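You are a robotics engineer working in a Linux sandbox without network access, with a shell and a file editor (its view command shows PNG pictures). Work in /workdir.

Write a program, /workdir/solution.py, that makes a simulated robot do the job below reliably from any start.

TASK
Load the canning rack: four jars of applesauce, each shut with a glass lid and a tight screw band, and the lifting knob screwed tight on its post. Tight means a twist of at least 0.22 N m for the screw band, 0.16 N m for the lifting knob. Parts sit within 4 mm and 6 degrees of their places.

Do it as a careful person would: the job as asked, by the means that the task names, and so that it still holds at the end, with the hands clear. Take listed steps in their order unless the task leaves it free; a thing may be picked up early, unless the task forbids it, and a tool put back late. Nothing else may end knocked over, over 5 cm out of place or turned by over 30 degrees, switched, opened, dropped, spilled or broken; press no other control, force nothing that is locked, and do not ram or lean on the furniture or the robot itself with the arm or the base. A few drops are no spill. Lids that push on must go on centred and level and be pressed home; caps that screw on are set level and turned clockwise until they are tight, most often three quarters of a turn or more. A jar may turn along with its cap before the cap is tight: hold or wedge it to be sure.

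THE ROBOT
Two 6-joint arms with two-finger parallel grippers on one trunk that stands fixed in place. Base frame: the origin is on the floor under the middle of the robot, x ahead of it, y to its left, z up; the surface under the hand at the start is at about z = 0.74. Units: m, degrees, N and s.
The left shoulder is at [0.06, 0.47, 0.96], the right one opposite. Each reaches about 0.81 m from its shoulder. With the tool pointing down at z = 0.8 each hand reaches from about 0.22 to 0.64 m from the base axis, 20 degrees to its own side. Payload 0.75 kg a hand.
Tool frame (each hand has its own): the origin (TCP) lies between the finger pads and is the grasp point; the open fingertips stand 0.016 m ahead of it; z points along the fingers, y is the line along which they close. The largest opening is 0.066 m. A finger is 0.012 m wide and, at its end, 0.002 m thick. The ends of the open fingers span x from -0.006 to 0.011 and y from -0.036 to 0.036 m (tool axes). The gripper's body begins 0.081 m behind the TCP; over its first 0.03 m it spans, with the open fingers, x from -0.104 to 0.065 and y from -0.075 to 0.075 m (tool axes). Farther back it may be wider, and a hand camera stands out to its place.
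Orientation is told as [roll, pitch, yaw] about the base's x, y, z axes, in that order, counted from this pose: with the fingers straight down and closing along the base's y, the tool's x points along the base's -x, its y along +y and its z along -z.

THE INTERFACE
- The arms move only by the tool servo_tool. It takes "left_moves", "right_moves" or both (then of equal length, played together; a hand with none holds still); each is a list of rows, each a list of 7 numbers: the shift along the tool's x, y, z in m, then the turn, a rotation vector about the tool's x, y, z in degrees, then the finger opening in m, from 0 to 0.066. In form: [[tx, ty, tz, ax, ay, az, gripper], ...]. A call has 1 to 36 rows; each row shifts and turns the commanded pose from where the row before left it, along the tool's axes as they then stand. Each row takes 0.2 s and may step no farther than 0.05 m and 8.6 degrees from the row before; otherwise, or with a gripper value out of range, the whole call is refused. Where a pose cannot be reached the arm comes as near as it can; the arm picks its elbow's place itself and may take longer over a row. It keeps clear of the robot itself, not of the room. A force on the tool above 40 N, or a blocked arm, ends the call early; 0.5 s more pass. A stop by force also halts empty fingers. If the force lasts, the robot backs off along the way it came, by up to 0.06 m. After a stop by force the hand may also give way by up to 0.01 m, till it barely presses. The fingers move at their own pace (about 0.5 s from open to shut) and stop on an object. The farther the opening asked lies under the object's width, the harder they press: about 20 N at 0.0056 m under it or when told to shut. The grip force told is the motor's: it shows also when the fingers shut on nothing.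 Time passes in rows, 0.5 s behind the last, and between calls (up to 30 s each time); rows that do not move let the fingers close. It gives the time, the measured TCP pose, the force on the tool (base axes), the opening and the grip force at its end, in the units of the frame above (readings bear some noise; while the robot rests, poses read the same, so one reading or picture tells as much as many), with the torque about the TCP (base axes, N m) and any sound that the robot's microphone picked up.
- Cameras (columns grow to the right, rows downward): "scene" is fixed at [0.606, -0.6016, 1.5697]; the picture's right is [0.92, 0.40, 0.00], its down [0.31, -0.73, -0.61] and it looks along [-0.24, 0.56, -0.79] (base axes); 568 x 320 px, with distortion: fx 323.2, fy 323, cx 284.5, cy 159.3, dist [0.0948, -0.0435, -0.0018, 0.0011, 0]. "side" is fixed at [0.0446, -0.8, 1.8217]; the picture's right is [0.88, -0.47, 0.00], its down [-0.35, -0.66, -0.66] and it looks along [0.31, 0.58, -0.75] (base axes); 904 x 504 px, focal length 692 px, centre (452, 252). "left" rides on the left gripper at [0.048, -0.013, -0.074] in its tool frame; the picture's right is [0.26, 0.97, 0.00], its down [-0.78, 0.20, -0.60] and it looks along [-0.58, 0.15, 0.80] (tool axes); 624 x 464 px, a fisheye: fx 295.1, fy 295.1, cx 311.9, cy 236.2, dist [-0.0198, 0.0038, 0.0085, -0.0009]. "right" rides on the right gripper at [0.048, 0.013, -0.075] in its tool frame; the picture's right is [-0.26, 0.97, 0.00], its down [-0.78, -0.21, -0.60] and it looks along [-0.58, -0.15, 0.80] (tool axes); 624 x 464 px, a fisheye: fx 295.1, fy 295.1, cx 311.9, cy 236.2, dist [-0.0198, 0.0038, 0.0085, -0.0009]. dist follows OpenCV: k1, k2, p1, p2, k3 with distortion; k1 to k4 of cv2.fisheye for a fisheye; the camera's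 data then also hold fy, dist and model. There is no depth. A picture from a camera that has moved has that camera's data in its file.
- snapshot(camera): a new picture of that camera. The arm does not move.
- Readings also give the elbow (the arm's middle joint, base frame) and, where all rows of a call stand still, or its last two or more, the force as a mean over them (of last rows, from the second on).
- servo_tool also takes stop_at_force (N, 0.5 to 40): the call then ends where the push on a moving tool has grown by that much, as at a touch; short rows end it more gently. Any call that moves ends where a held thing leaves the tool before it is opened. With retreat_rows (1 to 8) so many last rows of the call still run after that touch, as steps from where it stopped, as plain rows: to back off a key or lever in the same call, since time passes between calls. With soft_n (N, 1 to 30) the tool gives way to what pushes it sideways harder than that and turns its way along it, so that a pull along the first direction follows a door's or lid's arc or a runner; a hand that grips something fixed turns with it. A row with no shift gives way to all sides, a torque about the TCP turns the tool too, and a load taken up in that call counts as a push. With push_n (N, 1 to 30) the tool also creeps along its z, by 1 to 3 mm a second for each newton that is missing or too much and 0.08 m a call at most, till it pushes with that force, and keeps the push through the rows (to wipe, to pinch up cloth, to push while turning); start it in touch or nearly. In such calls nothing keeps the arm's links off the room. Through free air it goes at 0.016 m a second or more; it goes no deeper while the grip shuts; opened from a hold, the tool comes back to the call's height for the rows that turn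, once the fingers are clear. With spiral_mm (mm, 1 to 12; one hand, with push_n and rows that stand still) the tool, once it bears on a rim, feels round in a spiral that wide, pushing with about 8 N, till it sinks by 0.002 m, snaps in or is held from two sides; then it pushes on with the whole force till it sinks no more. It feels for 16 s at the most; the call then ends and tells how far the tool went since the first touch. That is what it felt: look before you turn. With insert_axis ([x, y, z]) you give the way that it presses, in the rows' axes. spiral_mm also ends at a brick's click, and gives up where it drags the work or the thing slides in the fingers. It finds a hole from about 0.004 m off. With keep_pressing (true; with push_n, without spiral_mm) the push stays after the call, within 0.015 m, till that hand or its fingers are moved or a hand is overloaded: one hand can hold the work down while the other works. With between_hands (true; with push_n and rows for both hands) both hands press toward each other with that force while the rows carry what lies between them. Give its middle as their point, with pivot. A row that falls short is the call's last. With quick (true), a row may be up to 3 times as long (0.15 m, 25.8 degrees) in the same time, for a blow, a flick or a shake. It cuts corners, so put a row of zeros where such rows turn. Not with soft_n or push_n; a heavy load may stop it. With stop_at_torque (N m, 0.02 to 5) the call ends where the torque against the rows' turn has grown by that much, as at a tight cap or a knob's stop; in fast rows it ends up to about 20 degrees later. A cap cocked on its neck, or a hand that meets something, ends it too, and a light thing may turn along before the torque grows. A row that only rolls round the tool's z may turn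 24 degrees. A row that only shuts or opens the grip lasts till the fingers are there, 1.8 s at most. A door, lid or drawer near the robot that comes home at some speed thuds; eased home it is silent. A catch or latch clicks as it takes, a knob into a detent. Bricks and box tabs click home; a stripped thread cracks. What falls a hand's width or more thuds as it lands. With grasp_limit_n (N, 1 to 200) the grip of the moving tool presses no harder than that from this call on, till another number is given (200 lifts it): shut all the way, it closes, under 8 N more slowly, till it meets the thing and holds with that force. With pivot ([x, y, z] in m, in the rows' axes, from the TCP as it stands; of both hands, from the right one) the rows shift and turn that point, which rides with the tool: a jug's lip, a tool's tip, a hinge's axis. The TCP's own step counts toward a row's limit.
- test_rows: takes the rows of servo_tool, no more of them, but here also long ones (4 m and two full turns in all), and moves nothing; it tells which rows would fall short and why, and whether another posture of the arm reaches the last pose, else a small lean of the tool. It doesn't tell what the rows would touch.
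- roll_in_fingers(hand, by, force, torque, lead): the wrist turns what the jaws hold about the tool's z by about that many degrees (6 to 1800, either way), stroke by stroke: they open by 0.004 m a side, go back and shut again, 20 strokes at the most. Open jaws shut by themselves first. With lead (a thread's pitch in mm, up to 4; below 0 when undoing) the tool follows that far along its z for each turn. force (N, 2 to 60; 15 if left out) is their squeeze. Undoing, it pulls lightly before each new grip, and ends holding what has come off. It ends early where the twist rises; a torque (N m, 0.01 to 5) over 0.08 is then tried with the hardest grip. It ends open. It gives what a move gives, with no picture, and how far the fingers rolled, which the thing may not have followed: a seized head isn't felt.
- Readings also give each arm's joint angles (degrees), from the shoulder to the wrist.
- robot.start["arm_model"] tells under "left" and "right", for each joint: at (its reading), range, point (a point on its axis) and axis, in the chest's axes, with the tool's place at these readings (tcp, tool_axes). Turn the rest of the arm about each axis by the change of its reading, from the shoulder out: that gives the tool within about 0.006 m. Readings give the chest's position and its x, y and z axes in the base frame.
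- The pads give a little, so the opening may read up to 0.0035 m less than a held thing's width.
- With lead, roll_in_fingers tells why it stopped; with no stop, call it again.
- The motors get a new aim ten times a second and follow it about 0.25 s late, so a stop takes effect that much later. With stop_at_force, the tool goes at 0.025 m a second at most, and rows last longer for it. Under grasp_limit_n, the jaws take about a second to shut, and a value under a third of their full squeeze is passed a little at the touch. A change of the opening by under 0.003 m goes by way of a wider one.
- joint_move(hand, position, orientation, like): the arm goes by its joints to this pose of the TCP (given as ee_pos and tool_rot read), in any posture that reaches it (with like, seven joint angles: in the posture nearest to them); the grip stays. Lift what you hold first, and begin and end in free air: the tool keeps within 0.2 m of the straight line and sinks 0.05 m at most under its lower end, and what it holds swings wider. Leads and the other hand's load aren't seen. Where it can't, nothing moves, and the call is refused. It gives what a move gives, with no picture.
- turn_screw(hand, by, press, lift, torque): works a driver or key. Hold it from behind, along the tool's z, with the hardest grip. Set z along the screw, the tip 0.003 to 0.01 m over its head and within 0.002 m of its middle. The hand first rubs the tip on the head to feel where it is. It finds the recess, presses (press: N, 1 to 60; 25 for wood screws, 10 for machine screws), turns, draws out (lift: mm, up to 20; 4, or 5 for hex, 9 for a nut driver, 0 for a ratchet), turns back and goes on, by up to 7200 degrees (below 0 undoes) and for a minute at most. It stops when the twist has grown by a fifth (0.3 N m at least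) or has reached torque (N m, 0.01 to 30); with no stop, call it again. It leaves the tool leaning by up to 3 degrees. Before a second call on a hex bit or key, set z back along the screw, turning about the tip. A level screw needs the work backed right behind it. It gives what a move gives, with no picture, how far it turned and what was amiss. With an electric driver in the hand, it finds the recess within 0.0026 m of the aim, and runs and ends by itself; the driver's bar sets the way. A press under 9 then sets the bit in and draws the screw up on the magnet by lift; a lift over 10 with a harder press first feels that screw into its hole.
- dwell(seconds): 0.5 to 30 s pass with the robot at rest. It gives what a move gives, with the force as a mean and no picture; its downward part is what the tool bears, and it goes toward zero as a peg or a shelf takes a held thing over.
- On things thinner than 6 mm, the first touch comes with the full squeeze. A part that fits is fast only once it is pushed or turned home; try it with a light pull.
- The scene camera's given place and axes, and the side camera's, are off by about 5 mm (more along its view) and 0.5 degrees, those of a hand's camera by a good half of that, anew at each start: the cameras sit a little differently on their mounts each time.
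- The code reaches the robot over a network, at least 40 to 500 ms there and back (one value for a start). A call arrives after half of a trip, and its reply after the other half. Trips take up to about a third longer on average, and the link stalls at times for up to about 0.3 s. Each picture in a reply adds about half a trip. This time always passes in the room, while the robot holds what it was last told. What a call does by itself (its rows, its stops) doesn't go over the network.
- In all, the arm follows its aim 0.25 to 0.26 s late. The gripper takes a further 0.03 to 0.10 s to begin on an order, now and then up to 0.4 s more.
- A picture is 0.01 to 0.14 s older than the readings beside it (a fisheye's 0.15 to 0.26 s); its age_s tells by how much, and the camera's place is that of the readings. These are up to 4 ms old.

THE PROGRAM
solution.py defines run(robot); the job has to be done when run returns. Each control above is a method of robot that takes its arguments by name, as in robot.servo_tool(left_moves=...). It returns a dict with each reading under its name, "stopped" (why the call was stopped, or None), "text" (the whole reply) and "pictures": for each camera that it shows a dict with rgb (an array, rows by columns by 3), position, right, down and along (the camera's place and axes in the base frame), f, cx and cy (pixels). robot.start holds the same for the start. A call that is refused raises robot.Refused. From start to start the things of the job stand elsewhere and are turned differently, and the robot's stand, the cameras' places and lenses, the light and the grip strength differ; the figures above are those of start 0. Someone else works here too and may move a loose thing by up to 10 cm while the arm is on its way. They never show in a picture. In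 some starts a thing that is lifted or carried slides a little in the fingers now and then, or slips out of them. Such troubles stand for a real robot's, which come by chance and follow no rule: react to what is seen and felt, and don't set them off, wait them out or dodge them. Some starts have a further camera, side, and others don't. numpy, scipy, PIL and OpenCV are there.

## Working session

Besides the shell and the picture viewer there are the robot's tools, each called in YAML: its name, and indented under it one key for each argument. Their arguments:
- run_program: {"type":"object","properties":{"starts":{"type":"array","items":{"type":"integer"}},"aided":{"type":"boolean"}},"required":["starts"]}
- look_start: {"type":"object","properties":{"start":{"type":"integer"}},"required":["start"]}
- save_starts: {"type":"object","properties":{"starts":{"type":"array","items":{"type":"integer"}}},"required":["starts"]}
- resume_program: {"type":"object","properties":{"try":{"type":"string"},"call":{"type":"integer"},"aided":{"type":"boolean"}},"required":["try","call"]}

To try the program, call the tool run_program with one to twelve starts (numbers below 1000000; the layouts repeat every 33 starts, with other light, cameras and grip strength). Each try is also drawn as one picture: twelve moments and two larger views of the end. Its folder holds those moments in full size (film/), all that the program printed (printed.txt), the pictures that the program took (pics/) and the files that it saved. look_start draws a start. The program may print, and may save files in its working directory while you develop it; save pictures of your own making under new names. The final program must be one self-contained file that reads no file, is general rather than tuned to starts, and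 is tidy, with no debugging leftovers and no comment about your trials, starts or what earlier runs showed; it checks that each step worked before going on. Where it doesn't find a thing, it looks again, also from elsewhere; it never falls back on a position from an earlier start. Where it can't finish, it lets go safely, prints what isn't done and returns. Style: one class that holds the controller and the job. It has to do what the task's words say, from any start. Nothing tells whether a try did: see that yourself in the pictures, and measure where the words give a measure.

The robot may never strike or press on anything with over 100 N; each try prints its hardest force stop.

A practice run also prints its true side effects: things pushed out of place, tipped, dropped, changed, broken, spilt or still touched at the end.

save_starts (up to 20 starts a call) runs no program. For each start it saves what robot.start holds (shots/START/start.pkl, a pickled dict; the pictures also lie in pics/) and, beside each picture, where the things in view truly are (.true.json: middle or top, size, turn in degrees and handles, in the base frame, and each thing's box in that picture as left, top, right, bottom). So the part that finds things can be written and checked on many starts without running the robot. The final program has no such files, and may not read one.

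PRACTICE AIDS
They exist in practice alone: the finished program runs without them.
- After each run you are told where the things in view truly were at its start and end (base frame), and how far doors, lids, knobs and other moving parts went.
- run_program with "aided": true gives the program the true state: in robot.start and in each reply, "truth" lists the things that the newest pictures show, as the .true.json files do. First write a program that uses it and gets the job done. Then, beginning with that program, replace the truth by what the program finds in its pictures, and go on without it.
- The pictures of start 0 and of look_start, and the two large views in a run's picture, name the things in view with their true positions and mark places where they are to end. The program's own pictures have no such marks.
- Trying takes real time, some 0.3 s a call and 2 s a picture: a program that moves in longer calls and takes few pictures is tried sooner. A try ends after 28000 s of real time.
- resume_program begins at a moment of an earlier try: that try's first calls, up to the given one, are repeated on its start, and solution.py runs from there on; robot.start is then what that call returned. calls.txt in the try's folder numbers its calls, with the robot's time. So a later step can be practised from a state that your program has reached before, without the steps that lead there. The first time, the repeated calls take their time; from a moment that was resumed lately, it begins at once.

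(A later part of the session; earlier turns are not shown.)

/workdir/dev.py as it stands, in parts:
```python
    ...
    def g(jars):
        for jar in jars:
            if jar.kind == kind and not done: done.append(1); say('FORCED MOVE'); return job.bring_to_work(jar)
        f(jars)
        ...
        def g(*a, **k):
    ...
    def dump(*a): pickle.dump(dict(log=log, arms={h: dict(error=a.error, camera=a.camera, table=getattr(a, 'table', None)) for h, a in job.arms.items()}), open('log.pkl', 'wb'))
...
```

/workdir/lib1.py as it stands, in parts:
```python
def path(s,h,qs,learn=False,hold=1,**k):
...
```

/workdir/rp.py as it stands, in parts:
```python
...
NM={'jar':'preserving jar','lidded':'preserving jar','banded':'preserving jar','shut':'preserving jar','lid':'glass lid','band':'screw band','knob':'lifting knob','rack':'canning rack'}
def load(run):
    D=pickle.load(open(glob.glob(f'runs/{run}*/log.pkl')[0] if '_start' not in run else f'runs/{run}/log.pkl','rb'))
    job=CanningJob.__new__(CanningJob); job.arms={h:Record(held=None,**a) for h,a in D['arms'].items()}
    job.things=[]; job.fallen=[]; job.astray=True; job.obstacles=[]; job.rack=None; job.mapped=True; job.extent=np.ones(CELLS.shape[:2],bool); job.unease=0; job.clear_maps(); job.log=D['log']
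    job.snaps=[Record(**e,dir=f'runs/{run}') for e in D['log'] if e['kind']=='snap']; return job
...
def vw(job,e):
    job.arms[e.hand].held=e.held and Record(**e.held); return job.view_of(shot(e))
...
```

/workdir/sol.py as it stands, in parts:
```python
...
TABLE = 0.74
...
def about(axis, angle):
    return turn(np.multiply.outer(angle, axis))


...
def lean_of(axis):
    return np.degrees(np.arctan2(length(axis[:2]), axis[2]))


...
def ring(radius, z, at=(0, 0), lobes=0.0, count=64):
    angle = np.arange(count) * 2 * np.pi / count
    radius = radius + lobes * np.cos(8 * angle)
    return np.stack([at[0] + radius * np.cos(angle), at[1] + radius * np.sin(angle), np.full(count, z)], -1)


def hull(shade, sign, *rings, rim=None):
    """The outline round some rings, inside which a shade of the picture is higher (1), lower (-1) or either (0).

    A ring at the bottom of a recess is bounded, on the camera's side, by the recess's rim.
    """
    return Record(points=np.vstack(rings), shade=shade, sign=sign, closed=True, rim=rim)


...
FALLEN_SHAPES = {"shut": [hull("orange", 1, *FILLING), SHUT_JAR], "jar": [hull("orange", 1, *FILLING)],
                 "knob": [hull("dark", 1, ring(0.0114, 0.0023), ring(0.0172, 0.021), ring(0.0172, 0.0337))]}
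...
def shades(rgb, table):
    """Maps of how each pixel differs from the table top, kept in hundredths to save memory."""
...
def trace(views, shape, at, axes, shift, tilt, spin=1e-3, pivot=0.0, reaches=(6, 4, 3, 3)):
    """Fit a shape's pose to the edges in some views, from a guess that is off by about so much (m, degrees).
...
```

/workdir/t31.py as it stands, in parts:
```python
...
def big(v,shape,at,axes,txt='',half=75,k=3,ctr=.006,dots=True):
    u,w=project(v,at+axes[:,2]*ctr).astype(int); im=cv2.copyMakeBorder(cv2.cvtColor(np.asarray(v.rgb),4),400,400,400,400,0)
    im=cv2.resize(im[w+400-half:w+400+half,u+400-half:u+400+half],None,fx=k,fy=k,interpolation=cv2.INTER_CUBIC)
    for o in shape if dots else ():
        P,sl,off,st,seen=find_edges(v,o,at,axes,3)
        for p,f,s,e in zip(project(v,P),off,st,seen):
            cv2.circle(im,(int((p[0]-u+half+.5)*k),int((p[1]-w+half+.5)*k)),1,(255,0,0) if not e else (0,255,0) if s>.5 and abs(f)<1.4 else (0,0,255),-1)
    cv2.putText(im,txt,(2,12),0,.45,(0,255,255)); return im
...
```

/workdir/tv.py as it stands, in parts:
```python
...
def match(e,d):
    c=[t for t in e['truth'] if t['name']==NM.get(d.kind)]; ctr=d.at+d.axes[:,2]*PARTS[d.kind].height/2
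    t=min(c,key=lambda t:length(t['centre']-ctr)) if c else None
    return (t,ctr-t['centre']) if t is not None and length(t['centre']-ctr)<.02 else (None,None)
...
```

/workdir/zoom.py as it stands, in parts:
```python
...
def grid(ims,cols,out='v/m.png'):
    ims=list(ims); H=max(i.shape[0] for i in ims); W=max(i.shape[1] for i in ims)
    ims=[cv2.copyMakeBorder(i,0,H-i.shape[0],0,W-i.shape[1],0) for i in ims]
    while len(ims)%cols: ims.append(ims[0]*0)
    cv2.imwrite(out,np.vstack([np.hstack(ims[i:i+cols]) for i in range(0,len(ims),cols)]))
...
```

```bash
cd /workdir; cat src/b_vision.py
```

```text
def ring(radius, z, at=(0, 0), lobes=0.0, count=64):
    angle = np.arange(count) * 2 * np.pi / count
    radius = radius + lobes * np.cos(8 * angle)
    return np.stack([at[0] + radius * np.cos(angle), at[1] + radius * np.sin(angle), np.full(count, z)], -1)


def hull(shade, sign, *rings, rim=None):
    """The outline round some rings, inside which a shade of the picture is higher (1), lower (-1) or either (0).

    A ring at the bottom of a recess is bounded, on the camera's side, by the recess's rim.
    """
    return Record(points=np.vstack(rings), shade=shade, sign=sign, closed=True, rim=rim)


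def lid_outlines(z):
    return [hull("red", -1, ring(GASKET_RADIUS, z + 0.0067)),
            hull("red", 0, ring(0.0241, z + 0.0046), ring(0.0231, z + 0.0132))]


def finger_outlines(opening):
    corners = np.array([[13.86, 10.8, -10], [9.58, -1.01, 13.16], [0.18, -1.28, 12.57], [-12.8, 2.21, -25]]) / 1000
    return [Record(points=(corners + Y * opening / 2) * [1, side, 1], shade="dark", sign=-side, closed=False,
                   rim=None) for side in (1, -1)]


# How a round feature looks from above: rings (shade, from, to, weight) that find it in a picture, circles
# (shade, radius, least, most) whose shades confirm it, and the share of its outline that has to fit.
SAUCE = Record(score=0.5,
               rings=[("orange", 0, 0.017, 0.5), ("sauce", 0, 0.017, 0.5), ("sauce", 0.022, 0.028, -0.7)],
               circles=[("orange", 0.005, 0.3, 1), ("orange", 0.013, 0.5, 1), ("sauce", 0.012, 0.2, 1)])
GASKET = Record(score=0.7,
                rings=[("red", 0.0195, 0.0235, 1.5), ("red", 0, 0.016, -1.5), ("orange", 0, 0.022, -1)],
                circles=[("red", 0.008, -0.7, 0.15), ("red", 0.0165, -0.7, 0.2), ("orange", 0.0212, 0, 0.3),
                         ("dark", 0.01, 0, 0.6)])
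BRASS = Record(score=0.75,
               rings=[("orange", 0.021, 0.026, 1), ("orange", 0, 0.012, -0.6), ("orange", 0.032, 0.037, -0.4)],
               circles=[("orange", 0.0235, 0.7, 1)])
BLACK = Record(score=0.76,
               rings=[("dark", 0, 0.014, 1), ("dark", 0.022, 0.028, -1)],
               circles=[("dark", 0.005, 0.4, 1), ("dark", 0.012, 0.4, 1), ("orange", 0.019, 0, 0.3)])

# The thickness of the board on which lids lie, and how far it reaches from its middle.
BOARD, BOARD_REACH = 0.008, np.array([0.15, 0.035])
# The heights of a jar's rim and of its lid, and a gasket's inner radius.
JAR_RIM, LID_SEAT, GASKET_RADIUS = 0.068, 0.0625, 0.01894
FILLING = ring(0.0236, 0.004), ring(0.025, 0.01), ring(0.025, 0.0496)
BAND = np.vstack([ring(0.02774, -0.0005), ring(0.02774, 0.0176), ring(0.0267, 0.021)])
BAND_HOLE = hull("orange", -1, ring(0.0198, 0.079))
SAUCE_HULL = hull("orange", 1, *FILLING, ring(0.0201, 0.058))
SHUT_JAR = hull("orange", 1, *FILLING, BAND + Z * 0.06)

# The parts, with heights counted from each one's foot. A jar is "lidded" once it bears a lid, "banded" once it
# bears a band too and "shut" once that is tight. mark: the height of its round feature; shape: its outlines;
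# hold: where the pads take it; depth: how far below that the fingertips may go; width: what the grip then reads.
PARTS = {
    "jar": Record(radius=0.028, height=0.068, mark=0.058, hold=0.040, depth=0.012, width=0.055, look=SAUCE,
                  shape=[hull("orange", 1, ring(0.0223, 0.0533), rim=ring(0.0223, 0.0627)), SAUCE_HULL]),
    "lidded": Record(radius=0.028, height=0.0755, mark=0.0692, hold=0.040, depth=0.012, width=0.055, look=GASKET,
                     shape=lid_outlines(LID_SEAT)),
    "banded": Record(radius=0.0285, height=0.0795, mark=0.0795, hold=0.040, depth=0.012, width=0.055, look=BRASS,
                     shape=[BAND_HOLE]),
    "shut": Record(radius=0.0285, height=0.0795, mark=0.0795, hold=0.070, depth=0.011, width=0.055, look=BRASS,
                   shape=[BAND_HOLE, SHUT_JAR]),
    "lid": Record(radius=0.024, height=0.013, mark=0.0067, hold=0.010, depth=0.007, width=0.047, look=GASKET,
                  shape=lid_outlines(0)),
    "band": Record(radius=0.0285, height=0.021, mark=0.021, hold=0.012, depth=0.009, width=0.055, look=BRASS,
                   shape=[hull("orange", 1, BAND)]),
    "knob": Record(radius=0.018, height=0.034, mark=0.03, hold=0.028, depth=0.012, width=0.034, look=BLACK,
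                   shape=[hull("dark", 1, ring(0.0114, 0.0023), *(ring(0.0169, z, lobes=0.0014) for z in (0.021, 0.0337)))]),
}
JARS = ("jar", "lidded", "banded", "shut")
LOOSE = ("jar", "lid", "band", "knob")
# The share of its outline that fits when a part is found where it truly sits in the fingers.
HELD_SCORES = {"jar": 0.55, "lidded": 0.55, "banded": 0.68, "shut": 0.68, "lid": 0.72, "band": 0.8, "knob": 0.68}
# Held by its body, a jar with a loose cap shows its pose by other outlines than it does on the table.
HELD_SHAPES = {"lidded": [*lid_outlines(LID_SEAT), SAUCE_HULL], "banded": [hull("orange", 1, *FILLING, BAND + Z * 0.0645)]}
# The outlines of the parts that can topple, as they show when these lie on their side.
FALLEN_SHAPES = {"shut": [hull("orange", 1, *FILLING), SHUT_JAR], "jar": [hull("orange", 1, *FILLING)],
                 "knob": [hull("dark", 1, ring(0.0114, 0.0023), ring(0.0172, 0.021), ring(0.0172, 0.0337))]}
FALLEN_SCORES = {"shut": 0.45, "jar": 0.6, "knob": 0.66}

RACK_RADIUS, PLATE, WELL_RIM, POST_TOP = 0.104, 0.005, 0.023, 0.117
WELLS = about(Z, np.arange(4) * 90) @ [0.0467, 0.0467, 0]
HOLES = np.vstack([WELLS, *(about(Z, np.arange(4) * 90) @ [r, 0, 0] for r in (0.040, 0.075))])
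RACK_SHAPE = [hull("grey", 1, ring(0.1035, 0, count=128), ring(0.1035, PLATE, count=128)),
              *(hull("grey", -1, ring(0.005, PLATE / 2, at, count=16)) for at in HOLES)]

# The map of the table top.
CELL = 0.0025
CELLS = np.stack(np.meshgrid(np.arange(0.15, 0.9, CELL), np.arange(-0.6, 0.6, CELL), [TABLE], indexing="ij"), -1)[:, :, 0]


def colours(rgb):
    """Red and blue against green, and green itself, all as logarithms."""
    log = np.log(cv2.GaussianBlur(np.asarray(rgb, np.float32), (0, 0), 0.8) + 6)
    return log[..., 0] - log[..., 1], log[..., 2] - log[..., 1], log[..., 1]


def table_colour(rgbs):
    """The commonest greenish colour in these pictures."""
    red, blue, light = (np.ravel(layer) for layer in zip(*map(colours, rgbs)))
    green = (light > np.log(55)) & (light < np.log(245)) & (red + blue < -0.1) & (red < 0.15)
    counts, reds, blues = np.histogram2d(red[green], blue[green], bins=80, range=((-0.55, 0.25), (-0.55, 0.25)))
    i, j = np.unravel_index(cv2.GaussianBlur(counts, (0, 0), 2).argmax(), counts.shape)
    green &= np.hypot(red - reds[i] - 0.005, blue - blues[j] - 0.005) < 0.05
    return [np.median(layer[green]) for layer in (red, blue, light)]


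def shades(rgb, table):
    """Maps of how each pixel differs from the table top, kept in hundredths to save memory."""
    red, blue, light = (layer - level for layer, level in zip(colours(rgb), table))
    for _ in range(2):
        bare = (np.hypot(red + blue, 0.5 * (red - blue)) < 0.1) & (light > -1.0)
        if bare.sum() > 5000:
            red, blue, light = (layer - np.median(layer[bare]) for layer in (red, blue, light))
    maps = dict(orange=np.clip((red - blue - 0.15) / 0.55, 0, 1), red=np.clip(red / 0.25, -1, 1),
                sauce=np.clip(0.25 - (red + blue) / 0.35, 0, 1), grey=np.clip((red + blue) / 0.25, 0, 1),
                dark=np.clip((-light - 0.35) / 0.75, 0, 1), bare=bare,
                pale=bare | ((light > -0.15) & (red + blue > 0) & (abs(red - blue) < 0.3)))
    return {name: np.int8(np.round(100 * layer)) for name, layer in maps.items()}


def shade_map(view, shade):
    return np.float32(view.shades[shade]) / 100


def project(view, points):
    """Pixels of points in a fisheye picture."""
    ray = (points - view.eye) @ view.axes
    aside = length(ray[..., :2]) + 1e-12
    angle = np.arctan2(aside, ray[..., 2])
    scale = angle * np.polyval([*view.dist[::-1], 1], angle**2) / aside
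    return ray[..., :2] * scale[..., None] * view.focal + view.centre


def sample(image, pixels):
    return map_coordinates(image, [pixels[..., 1], pixels[..., 0]], float, order=1)


def hide(view, points):
    """Mark what lies inside the outline round these points as hidden."""
    outline = cv2.convexHull(project(view, points).round().astype(np.int32))
    cv2.fillPoly(view.clear, [outline], 0)


def hide_fingers(view, opening):
    """Mark the fingers as hidden in a view that is given in the tool frame."""
    for finger in finger_outlines(opening):
        corners = project(view, finger.points)
        outer, inner = 9 * corners[0] - 8 * corners[1], 9 * corners[3] - 8 * corners[2]
        outline = [np.vstack([outer, corners, inner, [outer[0], inner[1]]]).round().astype(np.int32)]
        cv2.fillPoly(view.clear, outline, 0)
        cv2.polylines(view.clear, outline, True, 0, 9)


def envelope(thing, margin=0.0):
    part = PARTS[thing.kind]
    rings = [ring(part.radius + margin, z, count=16) for z in (0, part.height)]
    return placed(np.vstack(rings), thing.at, thing.axes)


def from_above(view, height, *images):
    """Images of a view, redrawn on the table's map as if all they show lay at this height."""
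    coarse = project(view, CELLS[1::3, 1::3] + Z * height).astype(np.float32)
    pixels = cv2.resize(coarse, (0, 0), fx=3, fy=3)
    return [cv2.remap(np.float32(image), pixels, None, cv2.INTER_LINEAR) for image in images]


def ring_mean(image, inner, outer):
    size = int(outer / CELL)
    radius = np.hypot(*np.mgrid[-size:size + 1, -size:size + 1]) * CELL
    kernel = ((radius >= inner) & (radius <= outer)).astype(np.float32)
    return cv2.filter2D(image, -1, kernel / kernel.sum(), borderType=cv2.BORDER_CONSTANT)


def on_map(image, points):
    return sample(image, (points - CELLS[0, 0])[..., 1::-1] / CELL)


def find_edges(view, outline, at, axes, reach):
    """Points along an outline, with the normal, the offset and the strength of the nearest edge."""
    points = outline.points @ axes.T + at
    if outline.rim is not None:
        near = (outline.points * [1, 1, 0]) @ axes.T @ (view.eye - at) > 0
        points[near] = outline.rim[near] @ axes.T + at
    pixels = project(view, points)
    if outline.closed:
        order = cv2.convexHull(pixels.astype(np.float32), returnPoints=False)[:, 0]
        order = np.append(order, order[0])
        points, pixels = points[order], pixels[order]
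    run = np.append(0, np.cumsum(length(np.diff(pixels, axis=0))))
    count = int(np.clip(run[-1] / 4, 10, 90))
    where = np.interp((np.arange(count) + 0.5) / count * run[-1], run, np.arange(len(run)))
    chord = np.diff(points, axis=0)[where.astype(int)]
    points = points[where.astype(int)] + chord * (where % 1)[:, None]
    pixels = project(view, points)
    normal = unit(project(view, points + 1e-4 * unit(chord)) - pixels)[:, ::-1] * [1, -1]

    steps = np.arange(-reach - 1, reach + 1.1, 0.5)
    lines = pixels[:, None] + steps[:, None] * normal[:, None]
    profile = sample(view.shades[outline.shade], lines) / 100
    drop = (profile[:, :-4] - profile[:, 4:]) * (sample(view.clear, lines[:, 2:-2]) > 0.99)
    drop = outline.sign * drop if outline.sign else abs(drop)
    steps = steps[2:-2]
    best = np.argmax(drop * np.exp(-0.5 * (steps / reach) ** 2), 1)
    top = drop[np.arange(count), best]
    peak = np.clip(drop - top[:, None] / 2, 0, None) * (abs(steps - steps[best, None]) <= 2.5) + 1e-9
    seen = sample(view.clear, pixels) > 0.99
    slope = np.stack([((project(view, points + 1e-5 * axis) - pixels) * normal).sum(1) for axis in (X, Y, Z)], 1)
    return points, slope * 1e5, peak @ steps / peak.sum(1), np.clip((top - 0.06) / 0.14, 0, 1) * seen, seen


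def trace(views, shape, at, axes, shift, tilt, spin=1e-3, pivot=0.0, reaches=(6, 4, 3, 3)):
    """Fit a shape's pose to the edges in some views, from a guess that is off by about so much (m, degrees).

    It turns about the point at the height pivot. The score is the share of the outline in view that fits.
    """
    spread = np.append(np.broadcast_to(shift, 3), np.radians([tilt, tilt, spin]))
    change, middle, posed, foot = np.zeros(6), at + pivot * axes[:, 2], axes, at
    for reach in reaches:
        edges = [find_edges(view, outline, foot, posed, reach) for view in views for outline in shape]
        points, slope, offset, strength, seen = map(np.concatenate, zip(*edges))
        slope = np.hstack([slope, np.cross(points - middle - change[:3], slope)])
        step = np.zeros(6)
        for tolerance in (1, 0.5, 0.3, 0.25):
            weight = strength / (1 + ((offset - slope @ step) / (tolerance * reach)) ** 2) ** 2 * 4 / reach**2
            step = np.linalg.solve(slope.T @ (slope * weight[:, None]) + np.diag(spread**-2),
                                   slope.T @ (weight * offset) - change / spread**2)
        change = change + step
        posed = turn(np.degrees(change[3:])) @ axes
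        foot = middle + change[:3] - pivot * posed[:, 2]
    fitting = strength * (abs(offset - slope @ step) < 1 + 0.0005 * length(slope[:, :3]))
    return Record(at=foot, axes=posed, score=fitting.sum() / max(seen.sum(), 1), seen=seen.mean())


def trace_part(view, kind, at, axes, shift, tilt, wide=(), shape=None):
    part = PARTS[kind]
    spins, spin = ((0, 15, 30), 12) if kind == "knob" else ((0,), 1e-3)
    # A lid's outer outline is lost from afar, and a jar's from straight above.
    lost = part.look is GASKET and length(view.eye - at) > 0.25 or kind == "jar" and lean_of(view.eye - at) < 12
    shape = shape or (part.shape[:1] if lost else part.shape)
    fits = [trace([view], shape, at, axes @ about(Z, angle), shift, tilt, spin, part.mark, (*wide, 8, 5, 3, 3))
            for angle in spins]
    return max(fits, key=lambda fit: fit.score)


def trace_held(view, held):
    """The pose of a part in the fingers, where it may have slid or swung since it was last seen."""
    def fitted(slide, swing):
        at, axes = about(Y, swing) @ (held.at - slide * held.axes[:, 2]), about(Y, swing) @ held.axes
        return trace_part(view, held.kind, at, axes, (0.003, 0.0007, 0.003), 4, (16, 10), HELD_SHAPES.get(held.kind))

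    fit = fitted(0, 0)
    if fit.score > HELD_SCORES[held.kind]:
        return fit
    slides = np.array([-0.15, 0, 0.18, 0.35]) * max(PARTS[held.kind].height, 0.03)
    other = max((fitted(*change) for change in product(slides, (0, 15, -15, 30, -30))), key=lambda fit: fit.score)
    return other if other.score > fit.score + 0.08 else fit


def trace_lid(views, lid):
    """The pose of a lid, which may lie aslant on the edge of its board: that in which all views show a round gasket."""
    part = PARTS["lid"]
    gasket, mark = part.shape[0], lid.at + part.mark * lid.axes[:, 2]
    frames = turn([(x, y, 0) for x, y in product(range(-36, 37, 2), repeat=2)])
    guesses = [(mark - part.mark * axes[:, 2], axes) for axes in (np.eye(3), *turn(ring(25, 0, count=4)))]
    fits = [max((trace([view], [gasket], *guess, 0.01, 20, pivot=part.mark, reaches=(16, 10, 6, 4, 3, 3))
                 for guess in guesses), key=lambda fit: fit.score) for view in views]
    least = max(0.6, max(fit.score for fit in fits) - 0.2)
    ovality, marks = 0, []
    for view, fit in zip(views, fits):
        if fit.score > least and unit(view.eye - fit.at) @ fit.axes[:, 2] > 0.45:
            rays = (placed(gasket.points[::4], fit.at, fit.axes) - view.eye) @ frames
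            cut = rays / -rays[..., 2:]
            middle = (np.linalg.pinv(cut) @ length(cut[..., :2])[..., None] ** 2)[..., 0] * [0.5, 0.5, 0] - Z
            radii = length(cut - middle[:, None])
            ovality = ovality + radii.var(1) / radii.mean(1) ** 2
            marks.append(view.eye + (frames @ middle[..., None])[..., 0] * GASKET_RADIUS / radii.mean(1)[:, None])
    if len(marks) < 2:
        return None
    best = np.argmin(ovality + 0.04 * (length(np.array(marks) - mark) ** 2).sum(0))
    axes = frames[best] if lean_of(frames[best, :, 2]) > 5 else np.eye(3)
    at = np.mean(marks, 0)[best] - part.mark * axes[:, 2]
    # It rests either on the table or on the board.
    resting = TABLE + GASKET_RADIUS * length(axes[:2, 2])
    bare = np.concatenate([shade_round(view, "bare", ring(0.03, TABLE, at)) for view in views]).mean()
    at[2] = resting + BOARD * (at[2] - resting + BOARD * (0.5 - bare) > BOARD / 2)
    return Record(at=at, axes=axes)


def shade_round(view, shade, points):
    """The shade at those of these points that nothing in the hand hides."""
    pixels = project(view, points)
    return sample(view.shades[shade], pixels[sample(view.clear, pixels) > 0.99]) / 100


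def looks_like(view, kind, fit):
    """Whether a fit is good and shows the part's own shades, and for a jar the sauce behind its near wall."""
    part = PARTS[kind]
    checks = [(shade, ring(radius, part.mark) @ fit.axes.T, *limits) for shade, radius, *limits in part.look.circles]
    if kind in JARS and lean_of(view.eye - fit.at - Z * part.mark) > 25:
        wall = 0.025 * unit((view.eye - fit.at) * [1, 1, 0])
        checks.append(("orange", wall + np.outer(np.linspace(0.025, 0.04, 6), Z), 0.15, 1))
    for shade, points, least, most in checks:
        values = shade_round(view, shade, fit.at + points)
        if ((values >= least) & (values <= most)).sum() < 0.75 * len(values):
            return False
    return fit.score > part.look.score and fit.seen > 0.7


def detect(view, slack=0.0, kinds=("jar", "lidded", "banded", "lid", "band", "knob")):
    """The parts that stand on the table, on the lid board or in the rack; slack allows for a poor calibration."""
    found = []
    for kind in kinds:
        part = PARTS[kind]
        names = {name for name, *_ in part.look.rings}
        clear, *layers = from_above(view, part.mark + 0.003, view.clear, *(shade_map(view, name) for name in names))
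        layers = dict(zip(names, layers))
        match = sum(weight * ring_mean(layers[name], inner, outer) for name, inner, outer, weight in part.look.rings)
        match *= (unit(view.eye - CELLS - Z * part.mark)[..., 2] > 0.5) & (ring_mean(clear, 0, 0.022) > 0.7)
        raised = 0.009 if kind in ("lid", "banded") else 0.0
        tilt = 15 if part.look is GASKET else 1 + 100 * slack
        for cell in CELLS[(match == cv2.dilate(match, np.ones((15, 15)))) & (match > 0.4)]:
            fit = trace_part(view, kind, cell + Z * raised / 2, np.eye(3), (0.01, 0.01, 0.001 + slack + raised / 3), tilt / 3)
            mark = fit.at + fit.axes[:, 2] * part.mark
            ray, height = mark - view.eye, mark[2] - part.mark - TABLE
            excess = height - np.clip(height, 0, raised)
            if fit.score < 0.2 or abs(excess) > 0.004 + 0.03 * length(ray) + slack:
                continue
            shift = 0.005, 0.005, 0.0005 + slack + raised / 9
            fit = trace_part(view, kind, fit.at - ray * excess / ray[2], fit.axes, shift, tilt)
            around = shade_round(view, "bare", ring(0.052, TABLE, fit.at))
            if looks_like(view, kind, fit) and (kind == "banded" or around.sum() > 0.2 * len(around)):
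                mark = fit.at + fit.axes[:, 2] * part.mark
                axes = leaning(fit.axes[:, 2]) if kind == "lid" else np.eye(3)
                found.append(Record(kind=kind, at=mark - axes[:, 2] * part.mark, axes=axes, range=length(ray),
                                    view=view, sightings=1, gauged=False))
    return found


def discs(circles):
    """A map of the cells within any of these circles (x, y, radius)."""
    inside = np.zeros(CELLS.shape[:2], np.uint8)
    for x, y, radius, *_ in circles:
        row, column, size = np.round(16 * np.append((x, y) - CELLS[0, 0, :2], radius) / CELL).astype(int).tolist()
        cv2.circle(inside, (column, row), size, 1, -1, shift=4)
    return inside > 0


def table_outline(ground):
    """A map of the cells within the outline of the largest patch of bare table."""
    _, labels, sizes, _ = cv2.connectedComponentsWithStats(cv2.morphologyEx(np.uint8(ground), cv2.MORPH_OPEN, np.ones((5, 5))))
    corners = cv2.convexHull(cv2.findNonZero(np.uint8(labels == 1 + sizes[1:, cv2.CC_STAT_AREA].argmax())))
    return cv2.fillConvexPoly(np.zeros(ground.shape, np.uint8), corners, 1) > 0


def find_obstacles(views, ground, explained):
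    """Upright cylinders (x, y, radius, top) that hold the things on the table which are no part of the job."""
    wide = ring_mean(np.float32(ground), 0, 0.012) > 0.9
    unexplained = np.maximum.accumulate(wide) & ~explained
    table = cv2.morphologyEx(np.uint8(wide), cv2.MORPH_CLOSE, np.ones((35, 35)))
    tops = np.zeros(ground.shape, np.float32)
    floors = [cv2.erode(np.uint8(shade_map(view, "pale")), np.ones((4, 4))) * view.clear for view in views]
    # A place is solid if no picture shows the table through it, though several ought to.
    for height in np.arange(0.025, 0.15, 0.015):
        looks = through = 0
        for view, floor in zip(views, floors):
            clear, pale = from_above(view, height, view.clear, floor)
            behind = view.eye + (CELLS - view.eye) / (1 - height / (view.eye[2] - TABLE))
            looks, through = looks + clear * on_map(table, behind), through + pale
        solid = ring_mean(np.float32((looks > 1.5) & (through < 0.5)), 0, 0.006) > 0.95
        tops[solid & unexplained] = height + 0.01
    # A broad patch is taken for a sheet that leans back from its front edge.
    covered = np.uint8(unexplained & (ring_mean(np.float32(ground), 0, 0.012) < 0.6))
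    sheets = cv2.morphologyEx(covered, cv2.MORPH_OPEN, np.ones((37, 37)))
    slopes = np.minimum(sheets * np.cumsum(sheets, 0) * 1.5 * CELL + sheets * 0.015, 0.22)
    solids = []
    for heights, step, radius in ((tops * (sheets == 0), 3, 0.012), (slopes, 8, 0.018)):
        cells, heights = CELLS[::step, ::step], heights[::step, ::step]
        solids += [(x, y, radius, z + top) for (x, y, z), top in zip(cells[heights > 0], heights[heights > 0])]
    return solids


def shade_share(views, shade, height):
    """A map of the share of these views that show a shade at this height."""
    looks, shown = sum(np.array(from_above(view, height, view.clear, shade_map(view, shade) * view.clear))
                       for view in views)
    return (shown + 0.0005) / (looks + 0.001), looks


def trace_fallen(views, kind, middle):
    """The pose of a part with its middle near a point, if it lies on its side, whichever way it points."""
    def mean(shade, points, fit):
        return np.concatenate([[0], *(shade_round(view, shade, placed(points, fit.at, fit.axes)) for view in views)]).mean()

    half, shape = PARTS[kind].height / 2, FALLEN_SHAPES[kind]
    guesses = [np.eye(3), *about(Z, np.arange(0, 360, 30)) @ about(Y, 70 if kind == "knob" else 88)]
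    fit = max((trace(views, shape, middle - half * axes[:, 2], axes, 0.008, 10, 15, half, (14, 9, 6, 4, 3, 3))
               for axes in guesses), key=lambda fit: fit.score)
    if kind == "shut" and mean("orange", ring(0.022, 0.071), fit) < 0.5:
        return trace_fallen(views, "jar", middle)
    if not 45 < lean_of(fit.axes[:, 2]) < 135 or fit.score < FALLEN_SCORES[kind]:
        return None
    if kind == "jar":
        # The filling looks alike from both ends, but the neck is greenish and the bottom grey.
        flipped = Record(at=fit.at + 0.0536 * fit.axes[:, 2], axes=fit.axes @ about(X, 180))
        fit = max(fit, flipped, key=lambda fit: mean("sauce", ring(0.012, 0.058), fit) + mean("grey", ring(0.012, -0.003), fit))
    return Record(kind=kind, at=fit.at, axes=fit.axes)


def find_fallen(views, kind, extent):
    """A jar or a knob that lies on its side, among the patches of its shade."""
    radius = PARTS[kind].radius
    share, looks = shade_share(views, FALLEN_SHAPES[kind][0].shade, radius)
    share *= looks > 1.5
    match = (ring_mean(share, 0, 0.6 * radius) - ring_mean(share, 2 * radius, 2.5 * radius)) * extent
    peaks = match * (match == cv2.dilate(match, np.ones((21, 21))))
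    for i in np.argsort(-peaks, None)[:6]:
        middle = CELLS.reshape(-1, 3)[i] + Z * radius
        near = [view for view in views if sample(view.clear, project(view, middle[None]))[0] > 0.99]
        near = sorted(near, key=lambda view: length(view.eye - middle))[:5]
        found = peaks.flat[i] > 0.3 and len(near) > 1 and trace_fallen(near, kind, middle)
        if found:
            return found


def find_board(views):
    """A map of the cells under the lid board: a long patch with bare table all round it."""
    bare, best = shade_share(views, "bare", BOARD)[0], -np.inf
    offsets = np.moveaxis(np.mgrid[-70:71, -70:71, :1], 0, -1)[:, :, 0] * CELL
    for axes in about(Z, np.arange(0, 180, 1.5)):
        outside = (abs(offsets @ axes)[..., :2] - BOARD_REACH).max(-1)
        inner, outer = outside < 0, (outside > 0.002) & (outside < 0.015)
        match = cv2.filter2D(bare, -1, outer / outer.sum() - inner / inner.sum(), borderType=cv2.BORDER_CONSTANT)
        if match.max() > best:
            best, pose = match.max(), (CELLS.reshape(-1, 3)[match.argmax()], axes)
    return (abs((CELLS - pose[0]) @ pose[1])[..., :2] < BOARD_REACH + 0.002).all(-1) & (best > 0.35)


def find_rack(views):
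    """The rack's pose: the round patch that hides the table, turned so that its holes fit."""
    bare = shade_share(views, "bare", PLATE / 2)[0]
    match = ring_mean(bare, 0.108, 0.122) - 1.5 * ring_mean(bare, 0.05, 0.1)
    middle = CELLS.reshape(-1, 3)[match.argmax()]
    shifts = np.stack(np.meshgrid(*[np.arange(-4, 5) * CELL] * 2, [0]), -1).reshape(-1, 3)
    yaws = np.arange(-45, 45, 2)
    holes = HOLES @ about(Z, yaws).swapaxes(1, 2) + middle + shifts[:, None, None]
    match = on_map(ring_mean(bare, 0, 0.004) - ring_mean(bare, 0.007, 0.011), holes).sum(2)
    shift, yaw = np.unravel_index(match.argmax(), match.shape)
    return trace(views, RACK_SHAPE, middle + shifts[shift], about(Z, yaws[yaw]), (0.005, 0.005, 0.001), 0.1, 4)


def calibrate(sightings):
    """Both arms' errors: those with which the sightings of each part agree best."""
    places, records = [], []
    for found in sorted(sightings, key=lambda found: found.range):
        view, mark = found.view, found.at + found.axes[:, 2] * PARTS[found.kind].mark
        same = [i for i, (kind, at) in enumerate(places) if kind == found.kind and length((at - mark)[:2]) < 0.04]
        if not same:
            places.append((found.kind, np.append(mark[:2], TABLE + PARTS[found.kind].mark)))
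        position, axes = view.tool
        records.append((view.hand, view.q, (view.eye - position) @ axes, (mark - position) @ axes,
                        same[0] if same else len(places) - 1))
    hands, qs, eyes, features, numbers = map(np.array, zip(*records))
    kinds, places = map(np.array, zip(*places))
    size = len(ERROR_MEAN)

    def split(values):
        errors = {hand: ERROR_MEAN + ERROR_MODES @ values[i * size:(i + 1) * size] for i, hand in enumerate(SIDE)}
        return errors, values[2 * size:].reshape(-1, 3)

    def residuals(values):
        errors, shifts = split(values)
        result = [values[:2 * size], shifts[:, 2] / np.where(kinds == "lid", 5, 0.4)]
        for hand, error in errors.items():
            own = hands == hand
            position, axes = true_pose(hand, qs[own], error)
            expected = (places + shifts / 1000)[numbers[own]] - position
            miss = np.einsum("ni,nij->nj", expected, axes @ turn([*error[9:], 0])) - features[own]
            ray = features[own] - eyes[own]
            along = unit(ray) * (miss * unit(ray)).sum(1)[:, None]
            miss = (miss - 0.85 * along) / (0.0002 + 0.002 * length(ray))[:, None]
            result.append(miss / (1 + (length(miss)[:, None] / outlier) ** 2) ** 0.35)
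        return np.concatenate([np.ravel(part) for part in result])

    values = np.zeros(2 * size + places.size)
    for outlier in (20, 2):
        values = least_squares(residuals, values, max_nfev=15).x
    return split(values)[0]
```

```bash
cd /workdir && cat rp.py t68.py t62.py t63.py ed.py
```

```text
import pickle,glob,sys,time
exec(''.join(open(f'src/{n}.py').read() for n in('a_geom','b_vision','c_job')))
from zoom import grid
np.set_printoptions(precision=4,suppress=True,linewidth=200)
NM={'jar':'preserving jar','lidded':'preserving jar','banded':'preserving jar','shut':'preserving jar','lid':'glass lid','band':'screw band','knob':'lifting knob','rack':'canning rack'}
def load(run):
    D=pickle.load(open(glob.glob(f'runs/{run}*/log.pkl')[0] if '_start' not in run else f'runs/{run}/log.pkl','rb'))
    job=CanningJob.__new__(CanningJob); job.arms={h:Record(held=None,**a) for h,a in D['arms'].items()}
    job.things=[]; job.fallen=[]; job.astray=True; job.obstacles=[]; job.rack=None; job.mapped=True; job.extent=np.ones(CELLS.shape[:2],bool); job.unease=0; job.clear_maps(); job.log=D['log']
    job.snaps=[Record(**e,dir=f'runs/{run}') for e in D['log'] if e['kind']=='snap']; return job
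def shot(e): return Record(hand=e.hand,q=e.q,opening=e.opening,rgb=cv2.imdecode(e.png,1) if hasattr(e,'png') else cv2.imread('%s/s%04d.png'%(e.dir,e.n)))
def vw(job,e):
    job.arms[e.hand].held=e.held and Record(**e.held); return job.view_of(shot(e))
def at_n(job,n): return min(job.snaps,key=lambda e:abs(e.n-n))
def draw(v,things=(),txt='',k=1):
    im=cv2.cvtColor(v.rgb,4).copy(); edge=cv2.morphologyEx(v.clear,cv2.MORPH_GRADIENT,np.ones((2,2)))>0; im[edge]=(255,80,0)
    for d in things:
        for o in PARTS[d.kind].shape:
            P=find_edges(v,o,d.at,d.axes,3)[0]
            for p in project(v,P): cv2.circle(im,(int(p[0]+.5),int(p[1]+.5)),1,(0,0,255),-1)
        p=project(v,d.at+Z*PARTS[d.kind].mark); cv2.putText(im,d.kind,(int(p[0]-12),int(p[1]+4)),0,.45,(255,255,255))
    im=cv2.resize(im,None,fx=k,fy=k,interpolation=cv2.INTER_AREA); cv2.putText(im,txt,(3,15),0,.5,(0,255,255)); return im
def show(run,ns,k=.75,cols=4):
    job=load(run); ims=[]
    for n in ns:
        e=at_n(job,n); v=vw(job,e); D=detect(v,0); h=job.arms[e.hand].held
        if h: D.append(Record(kind=h.kind,at=v.tool[0]+v.tool[1]@h.at,axes=v.tool[1]@h.axes)); 
        ims.append(draw(v,D,'%s %d %s'%(run[-9:],e.n,e.hand),k))
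    return ims
if __name__=='__main__':
    ims=[]
    for a in sys.argv[1:]:
        r,ns=a.split(':'); ims+=show(r,[int(n) for n in ns.split(',')])
    grid(ims,min(4,len(ims)))
from t62 import *
from multiprocessing import Pool
def one(a):
    run,n=a; job=load(run); E=[e for e in job.snaps if e.n<=n][-16:]
    T=[t for e in E for t in e.truth if t['centre'][2]>.7 and t['name'] in('preserving jar','lifting knob')]
    job=resurvey(run,E[0].n); s='%s:%d jars %d knobs %d | '%(run[-3:],n,len(job.known(*JARS)),len(job.known('knob')))
    for t in job.fallen:
        r=job.plan_lift(t); c=t.at+t.axes[:,2]*(.017 if t.kind=='knob' else .034); u=min(T,key=lambda u:length(c-u['centre']))
        s+='%s err%.0f t%d %s near %s; '%(t.kind,1000*length(c-u['centre']),u['tilt'],r and '%s c%.1f t%.0f'%(r.hand,r.cost,np.degrees(np.arccos(-r.axes[:,2]@t.axes[:,2]))),[(x.kind,round(length((x.at-middle_of(t))[:2]),3)) for x in job.things if length((x.at-middle_of(t))[:2])<.075])
    return s
if __name__=='__main__':
    A=[('036_start'+a.split(':')[0],int(a.split(':')[1])) for a in sys.argv[1:]]
    print('\n'.join(Pool(2).map(one,A,1)).replace('np.float64',''))
from rp import *
def resurvey(run,n0):
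    job=load(run); E=[e for e in job.snaps if e.n>=n0][:16]; S=[shot(e) for e in E]; it=iter(S)
    job.pose=lambda h:(np.array([0,0.08 if h=='left' else -.2,1]),0); job.use=job.travel=lambda *a:0; job.snapshot=lambda h:next(it)
    job.things=[Record(kind=k,at=a,axes=x,sightings=2,range=.2,view=None,gauged=False) for k,a,x in E[0].things]
    job.rack=Record(kind='rack',at=E[0].rack[0],axes=E[0].rack[1])
    job.calibrated=True; job.chance=np.random.default_rng(0); job.knob_on=job.knob_tight=False; job.survey(); return job
if __name__=='__main__':
  for a in sys.argv[1:]:
    run,n0=a.split(':'); job=resurvey(run,int(n0)); print(a,[t.kind for t in job.things])
    for t in job.fallen:
        r=job.plan_lift(t); print(t.kind,middle_of(t),t.axes[:,2],t.score,r and (r.hand,r.cost,r.axes[:,2],inverse(r.hand,r.position,r.axes).round()))
from t31 import *
def crop(run,n,name,pick=lambda t:t['tilt']>40,k=2,half=70,shades_=('orange','sauce','grey')):
    job=load(run); e=at_n(job,n); v=vw(job,e); T=[t for x in job.snaps if abs(x.n-n)<12 for t in x.truth if name in t['name'] and pick(t)]; c=np.array(T[0]['centre'])
    im=big(v,[],c,np.eye(3),'%s %d t%d'%(run[-3:],e.n,T[0]['tilt']),half=half,k=k,ctr=0,dots=False)
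    w=Record(**vars(v)); w.rgb=np.dstack([np.uint8(np.clip(v.shades[s]*2.5,0,255)) for s in shades_])
    return np.vstack([im,big(w,[],c,np.eye(3),'',half=half,k=k,ctr=0,dots=False)])
if __name__=='__main__':
    grid([crop('036_start%d'%s,n,'jar') for s,n in ((168,93),(168,97),(177,141),(177,145),(192,90),(192,94),(186,88),(186,92),(196,145),(196,149),(189,89),(189,93))],6)
# tiny editing helper over the three source files
F=['src/a_geom.py','src/b_vision.py','src/c_job.py']; S=[open(f).read() for f in F]
def rep(x,y):
    n=[s.count(x) for s in S]; assert sum(n)==1,(n,x[:80]); i=n.index(1); S[i]=S[i].replace(x,y); open(F[i],'w').write(S[i])
def between(a,b,y):
    n=[s.count(a) for s in S]; assert sum(n)==1,(n,a); i=n.index(1); p=S[i].index(a); q=S[i].index(b,p+1); S[i]=S[i][:p]+y+S[i][q:]; open(F[i],'w').write(S[i])
```

```bash
cd /workdir && cat t31.py && cat > t70.py <<'E'
# close-look data of run 037: every stand_up's three views
from t31 import *
import re
def cases():
    C=[]
    for d in sorted(glob.glob('runs/037_*')):
        job=load(d[5:])
        for l in open(d+'/ev.txt'):
            m=re.match(r'\s*(\d+)\s+\d+\s+stand_up (\w+)',l)
            if not m: continue
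            n=int(m[1]); E=[e for e in job.snaps if e.n>n][:3]; nm=NM[m[2]]
            T=[t for e in E for t in e.truth if t['name']==nm and t['tilt']>40]
            C.append(Record(run=d[-3:],n=n,kind=m[2],views=[vw(job,e) for e in E],T=T and T[0]))
    return C
if __name__=='__main__':
    ims=[]
    for c in cases():
        if c.kind!='knob' or not c.T: continue
        mid=np.array(c.T['centre']); half=.017
        G=[np.eye(3), *about(Z, np.arange(0, 360, 30)) @ about(Y, 70), about(X,180)]
        F=[trace(c.views,FALLEN_SHAPES['knob'],mid-half*a[:,2],a,.008,10,15,half,(14,9,6,4,3,3)) for a in G]
        f=max(F[1:-1],key=lambda f:f.score)
        print(c.run,c.n,c.T['tilt'],'up %.2f down %.2f lying %.2f lean %.0f'%(F[0].score,F[-1].score,f.score,lean_of(f.axes[:,2])),((f.at+half*f.axes[:,2]-mid)*1000).round(1))
        ims+=[big(v,FALLEN_SHAPES['knob'],f.at,f.axes,'%s t%d'%(c.run,c.T['tilt']),half=45,k=2,ctr=half) for v in c.views]
    grid(ims,9)
E
python t70.py
```

```text
from rp import *
def big(v,shape,at,axes,txt='',half=75,k=3,ctr=.006,dots=True):
    u,w=project(v,at+axes[:,2]*ctr).astype(int); im=cv2.copyMakeBorder(cv2.cvtColor(np.asarray(v.rgb),4),400,400,400,400,0)
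    im=cv2.resize(im[w+400-half:w+400+half,u+400-half:u+400+half],None,fx=k,fy=k,interpolation=cv2.INTER_CUBIC)
    for o in shape if dots else ():
        P,sl,off,st,seen=find_edges(v,o,at,axes,3)
        for p,f,s,e in zip(project(v,P),off,st,seen):
            cv2.circle(im,(int((p[0]-u+half+.5)*k),int((p[1]-w+half+.5)*k)),1,(255,0,0) if not e else (0,255,0) if s>.5 and abs(f)<1.4 else (0,0,255),-1)
    cv2.putText(im,txt,(2,12),0,.45,(0,255,255)); return im
if __name__=='__main__':
  job=load('029_start33'); ims=[]
  for ns,xy in (((446,448,450,457),(.36,-.335)),((290,292,294,299),(.357,-.132))):
    for n in ns:
        e=at_n(job,n); v=vw(job,e); t=min([t for t in e.truth if 'glass' in t['name']],key=lambda t:length(np.array(t['centre'][:2])-xy))
        lid=[x for x in e.things if x[0]=='lid' and length(x[1][:2]-xy)<.02][0]
        f=trace_part(v,'lid',lid[1],lid[2] if t['tilt'] else np.eye(3),(.004,.004,.0005),5 if t['tilt'] else .01)
        ims.append(big(v,PARTS['lid'].shape,f.at,f.axes,'%d tilt%d fit%.0f s%.2f'%(e.n,t['tilt'],lean_of(f.axes[:,2]),f.score)))
  grid(ims,4)
198 175 180 up 0.59 down 0.78 lying 0.63 lean 72 [ 1.2  3.2 -5.6]
198 485 180 up 0.60 down 0.73 lying 0.67 lean 70 [ 1.7  3.3 -4.8]
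201 179 69 up 0.58 down 0.52 lying 0.63 lean 51 [ 1.   2.3 -1.4]
201 451 69 up 0.45 down 0.40 lying 0.65 lean 50 [0.9 1.4 0.8]
208 460 95 up 0.44 down 0.48 lying 0.75 lean 83 [0.4 0.3 2.3]
211 206 71 up 0.45 down 0.50 lying 0.69 lean 71 [-0.2  0.5 -0.1]
214 347 71 up 0.37 down 0.40 lying 0.70 lean 72 [ 0.   1.2 -0.1]
217 434 95 up 0.43 down 0.52 lying 0.61 lean 73 [1.9 1.1 3.1]
223 171 95 up 0.49 down 0.42 lying 0.57 lean 79 [ 5.1 -1.6  2.6]
223 432 95 up 0.50 down 0.39 lying 0.56 lean 81 [0.  0.6 2.1]
227 401 180 up 0.70 down 0.81 lying 0.67 lean 73 [ 2.2  1.5 -5. ]
230 725 95 up 0.46 down 0.47 lying 0.65 lean 96 [-0.5  2.4 -1.1]
```

View /workdir/v/m.png

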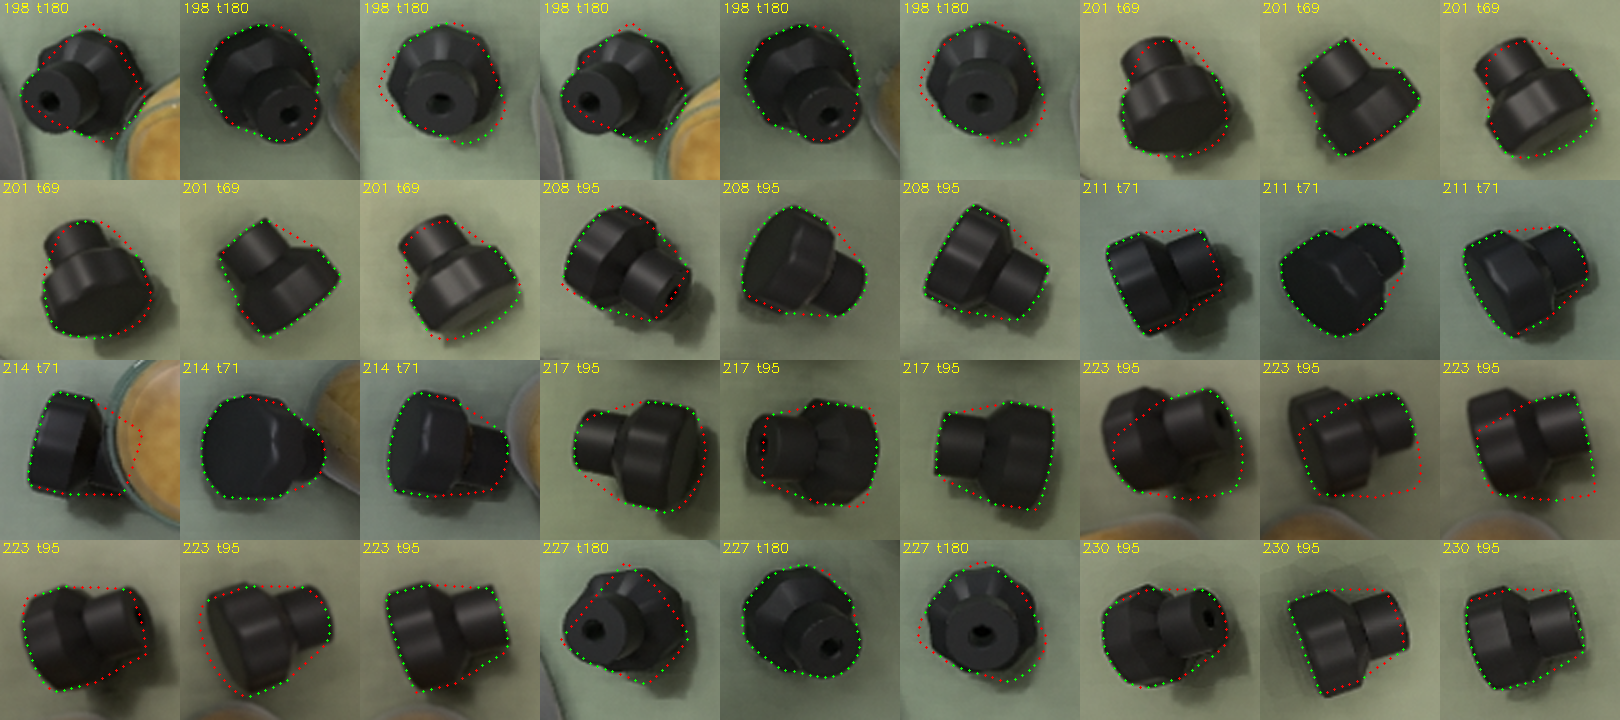

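```bash
cd /workdir && cat > t71.py <<'E'
from t70 import *
import os
if not os.path.exists('/tmp/c70.pkl'):
    C=cases()
    for c in C:
        for v in c.views: v.shades={k:v.shades[k] for k in('dark','grey','orange','sauce','bare')}
    pickle.dump([dict(vars(c),views=[vars(v) for v in c.views]) for c in C],open('/tmp/c70.pkl','wb'))
C=[Record(**dict(c,views=[Record(**v) for v in c['views']])) for c in pickle.load(open('/tmp/c70.pkl','rb'))]
if __name__=='__main__':
  for name,sh in (('dark',0),('black',1)):
    S=[hull(name,1,ring(.0110,.001),ring(.0110,.014)),hull(name,1,ring(.011,.014),ring(.0172,.021),ring(.0172,.0337))]
    ims=[]
    for c in C:
        if c.kind!='knob' or not c.T: continue
        for v in c.views: v.shades['black']=np.int8(np.float32(v.shades['dark'])*(.3+.007*v.shades['grey']))
        mid=np.array(c.T['centre'])+[.002,.002,0]; half=.017; mid[2]=TABLE+.017
        G=[np.eye(3), about(X,180), *about(Z, np.arange(0, 360, 30)) @ about(Y, 82)]
        F=[trace(c.views,S,mid-half*a[:,2],a,(.008,.008,.001),10 if i>1 else 1,15,half,(14,9,6,4,3,3)) for i,a in enumerate(G)]
        f=max(F[2:],key=lambda f:f.score); b=max(F,key=lambda f:f.score); opp=max([g.score for g in F[2:] if g.axes[:,2]@f.axes[:,2]<.5])
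        print(c.run,c.n,c.T['tilt'],'up %.2f down %.2f lying %.2f other %.2f lean %.0f'%(F[0].score,F[1].score,f.score,opp,lean_of(b.axes[:,2])),((b.at+half*b.axes[:,2]-c.T['centre'])*1000).round(1))
        ims+=[big(v,S,b.at,b.axes,'%s t%d'%(c.run,c.T['tilt']),half=45,k=2,ctr=half) for v in c.views]
  grid(ims,9)
E
python t71.py
```

```text
198 175 180 up 0.25 down 0.59 lying 0.39 other 0.37 lean 180 [-2.4  1.4 -0.1]
198 485 180 up 0.24 down 0.52 lying 0.40 other 0.40 lean 180 [-2.3  1.3  0.3]
201 179 69 up 0.20 down 0.35 lying 0.66 other 0.38 lean 69 [-0.4  0.7  0.6]
201 451 69 up 0.23 down 0.27 lying 0.57 other 0.31 lean 69 [-0.4  0.7  1.2]
208 460 95 up 0.30 down 0.33 lying 0.58 other 0.34 lean 96 [ 0.6  0.2 -0.3]
211 206 71 up 0.23 down 0.32 lying 0.64 other 0.38 lean 71 [-0.3  0.4  0.1]
214 347 71 up 0.18 down 0.22 lying 0.56 other 0.35 lean 72 [-0.2  1.4  0.3]
217 434 95 up 0.31 down 0.29 lying 0.61 other 0.38 lean 95 [ 1.5  0.3 -0.1]
223 171 95 up 0.26 down 0.29 lying 0.61 other 0.38 lean 96 [-0.4  1.5  0.2]
223 432 95 up 0.28 down 0.27 lying 0.63 other 0.38 lean 96 [-0.1  1.6  0.4]
227 401 180 up 0.30 down 0.58 lying 0.34 other 0.33 lean 180 [-1.5 -0.1 -0.7]
230 725 95 up 0.33 down 0.27 lying 0.61 other 0.33 lean 95 [-0.6  2.5 -0.6]
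198 175 180 up 0.29 down 0.60 lying 0.42 other 0.42 lean 180 [-2.3  1.4 -0.5]
198 485 180 up 0.29 down 0.53 lying 0.41 other 0.41 lean 180 [-1.5  0.8  0.3]
201 179 69 up 0.29 down 0.22 lying 0.65 other 0.36 lean 65 [0.1 1.  0.6]
201 451 69 up 0.31 down 0.27 lying 0.58 other 0.34 lean 68 [-0.2  1.3  1.1]
208 460 95 up 0.32 down 0.31 lying 0.68 other 0.36 lean 89 [ 0.2 -0.2 -0.5]
211 206 71 up 0.26 down 0.33 lying 0.70 other 0.38 lean 72 [ 0.   0.4 -0. ]
214 347 71 up 0.23 down 0.33 lying 0.64 other 0.31 lean 72 [0.  1.6 0.2]
217 434 95 up 0.31 down 0.32 lying 0.72 other 0.34 lean 94 [ 1.7  0.3 -0.6]
223 171 95 up 0.40 down 0.23 lying 0.62 other 0.38 lean 93 [-0.4  1.1 -0.5]
223 432 95 up 0.34 down 0.24 lying 0.64 other 0.39 lean 93 [-0.2  1.1 -0.7]
227 401 180 up 0.25 down 0.66 lying 0.39 other 0.36 lean 180 [-1.6 -0.3 -0.9]
230 725 95 up 0.35 down 0.29 lying 0.68 other 0.33 lean 96 [-0.5  2.5 -1. ]
```

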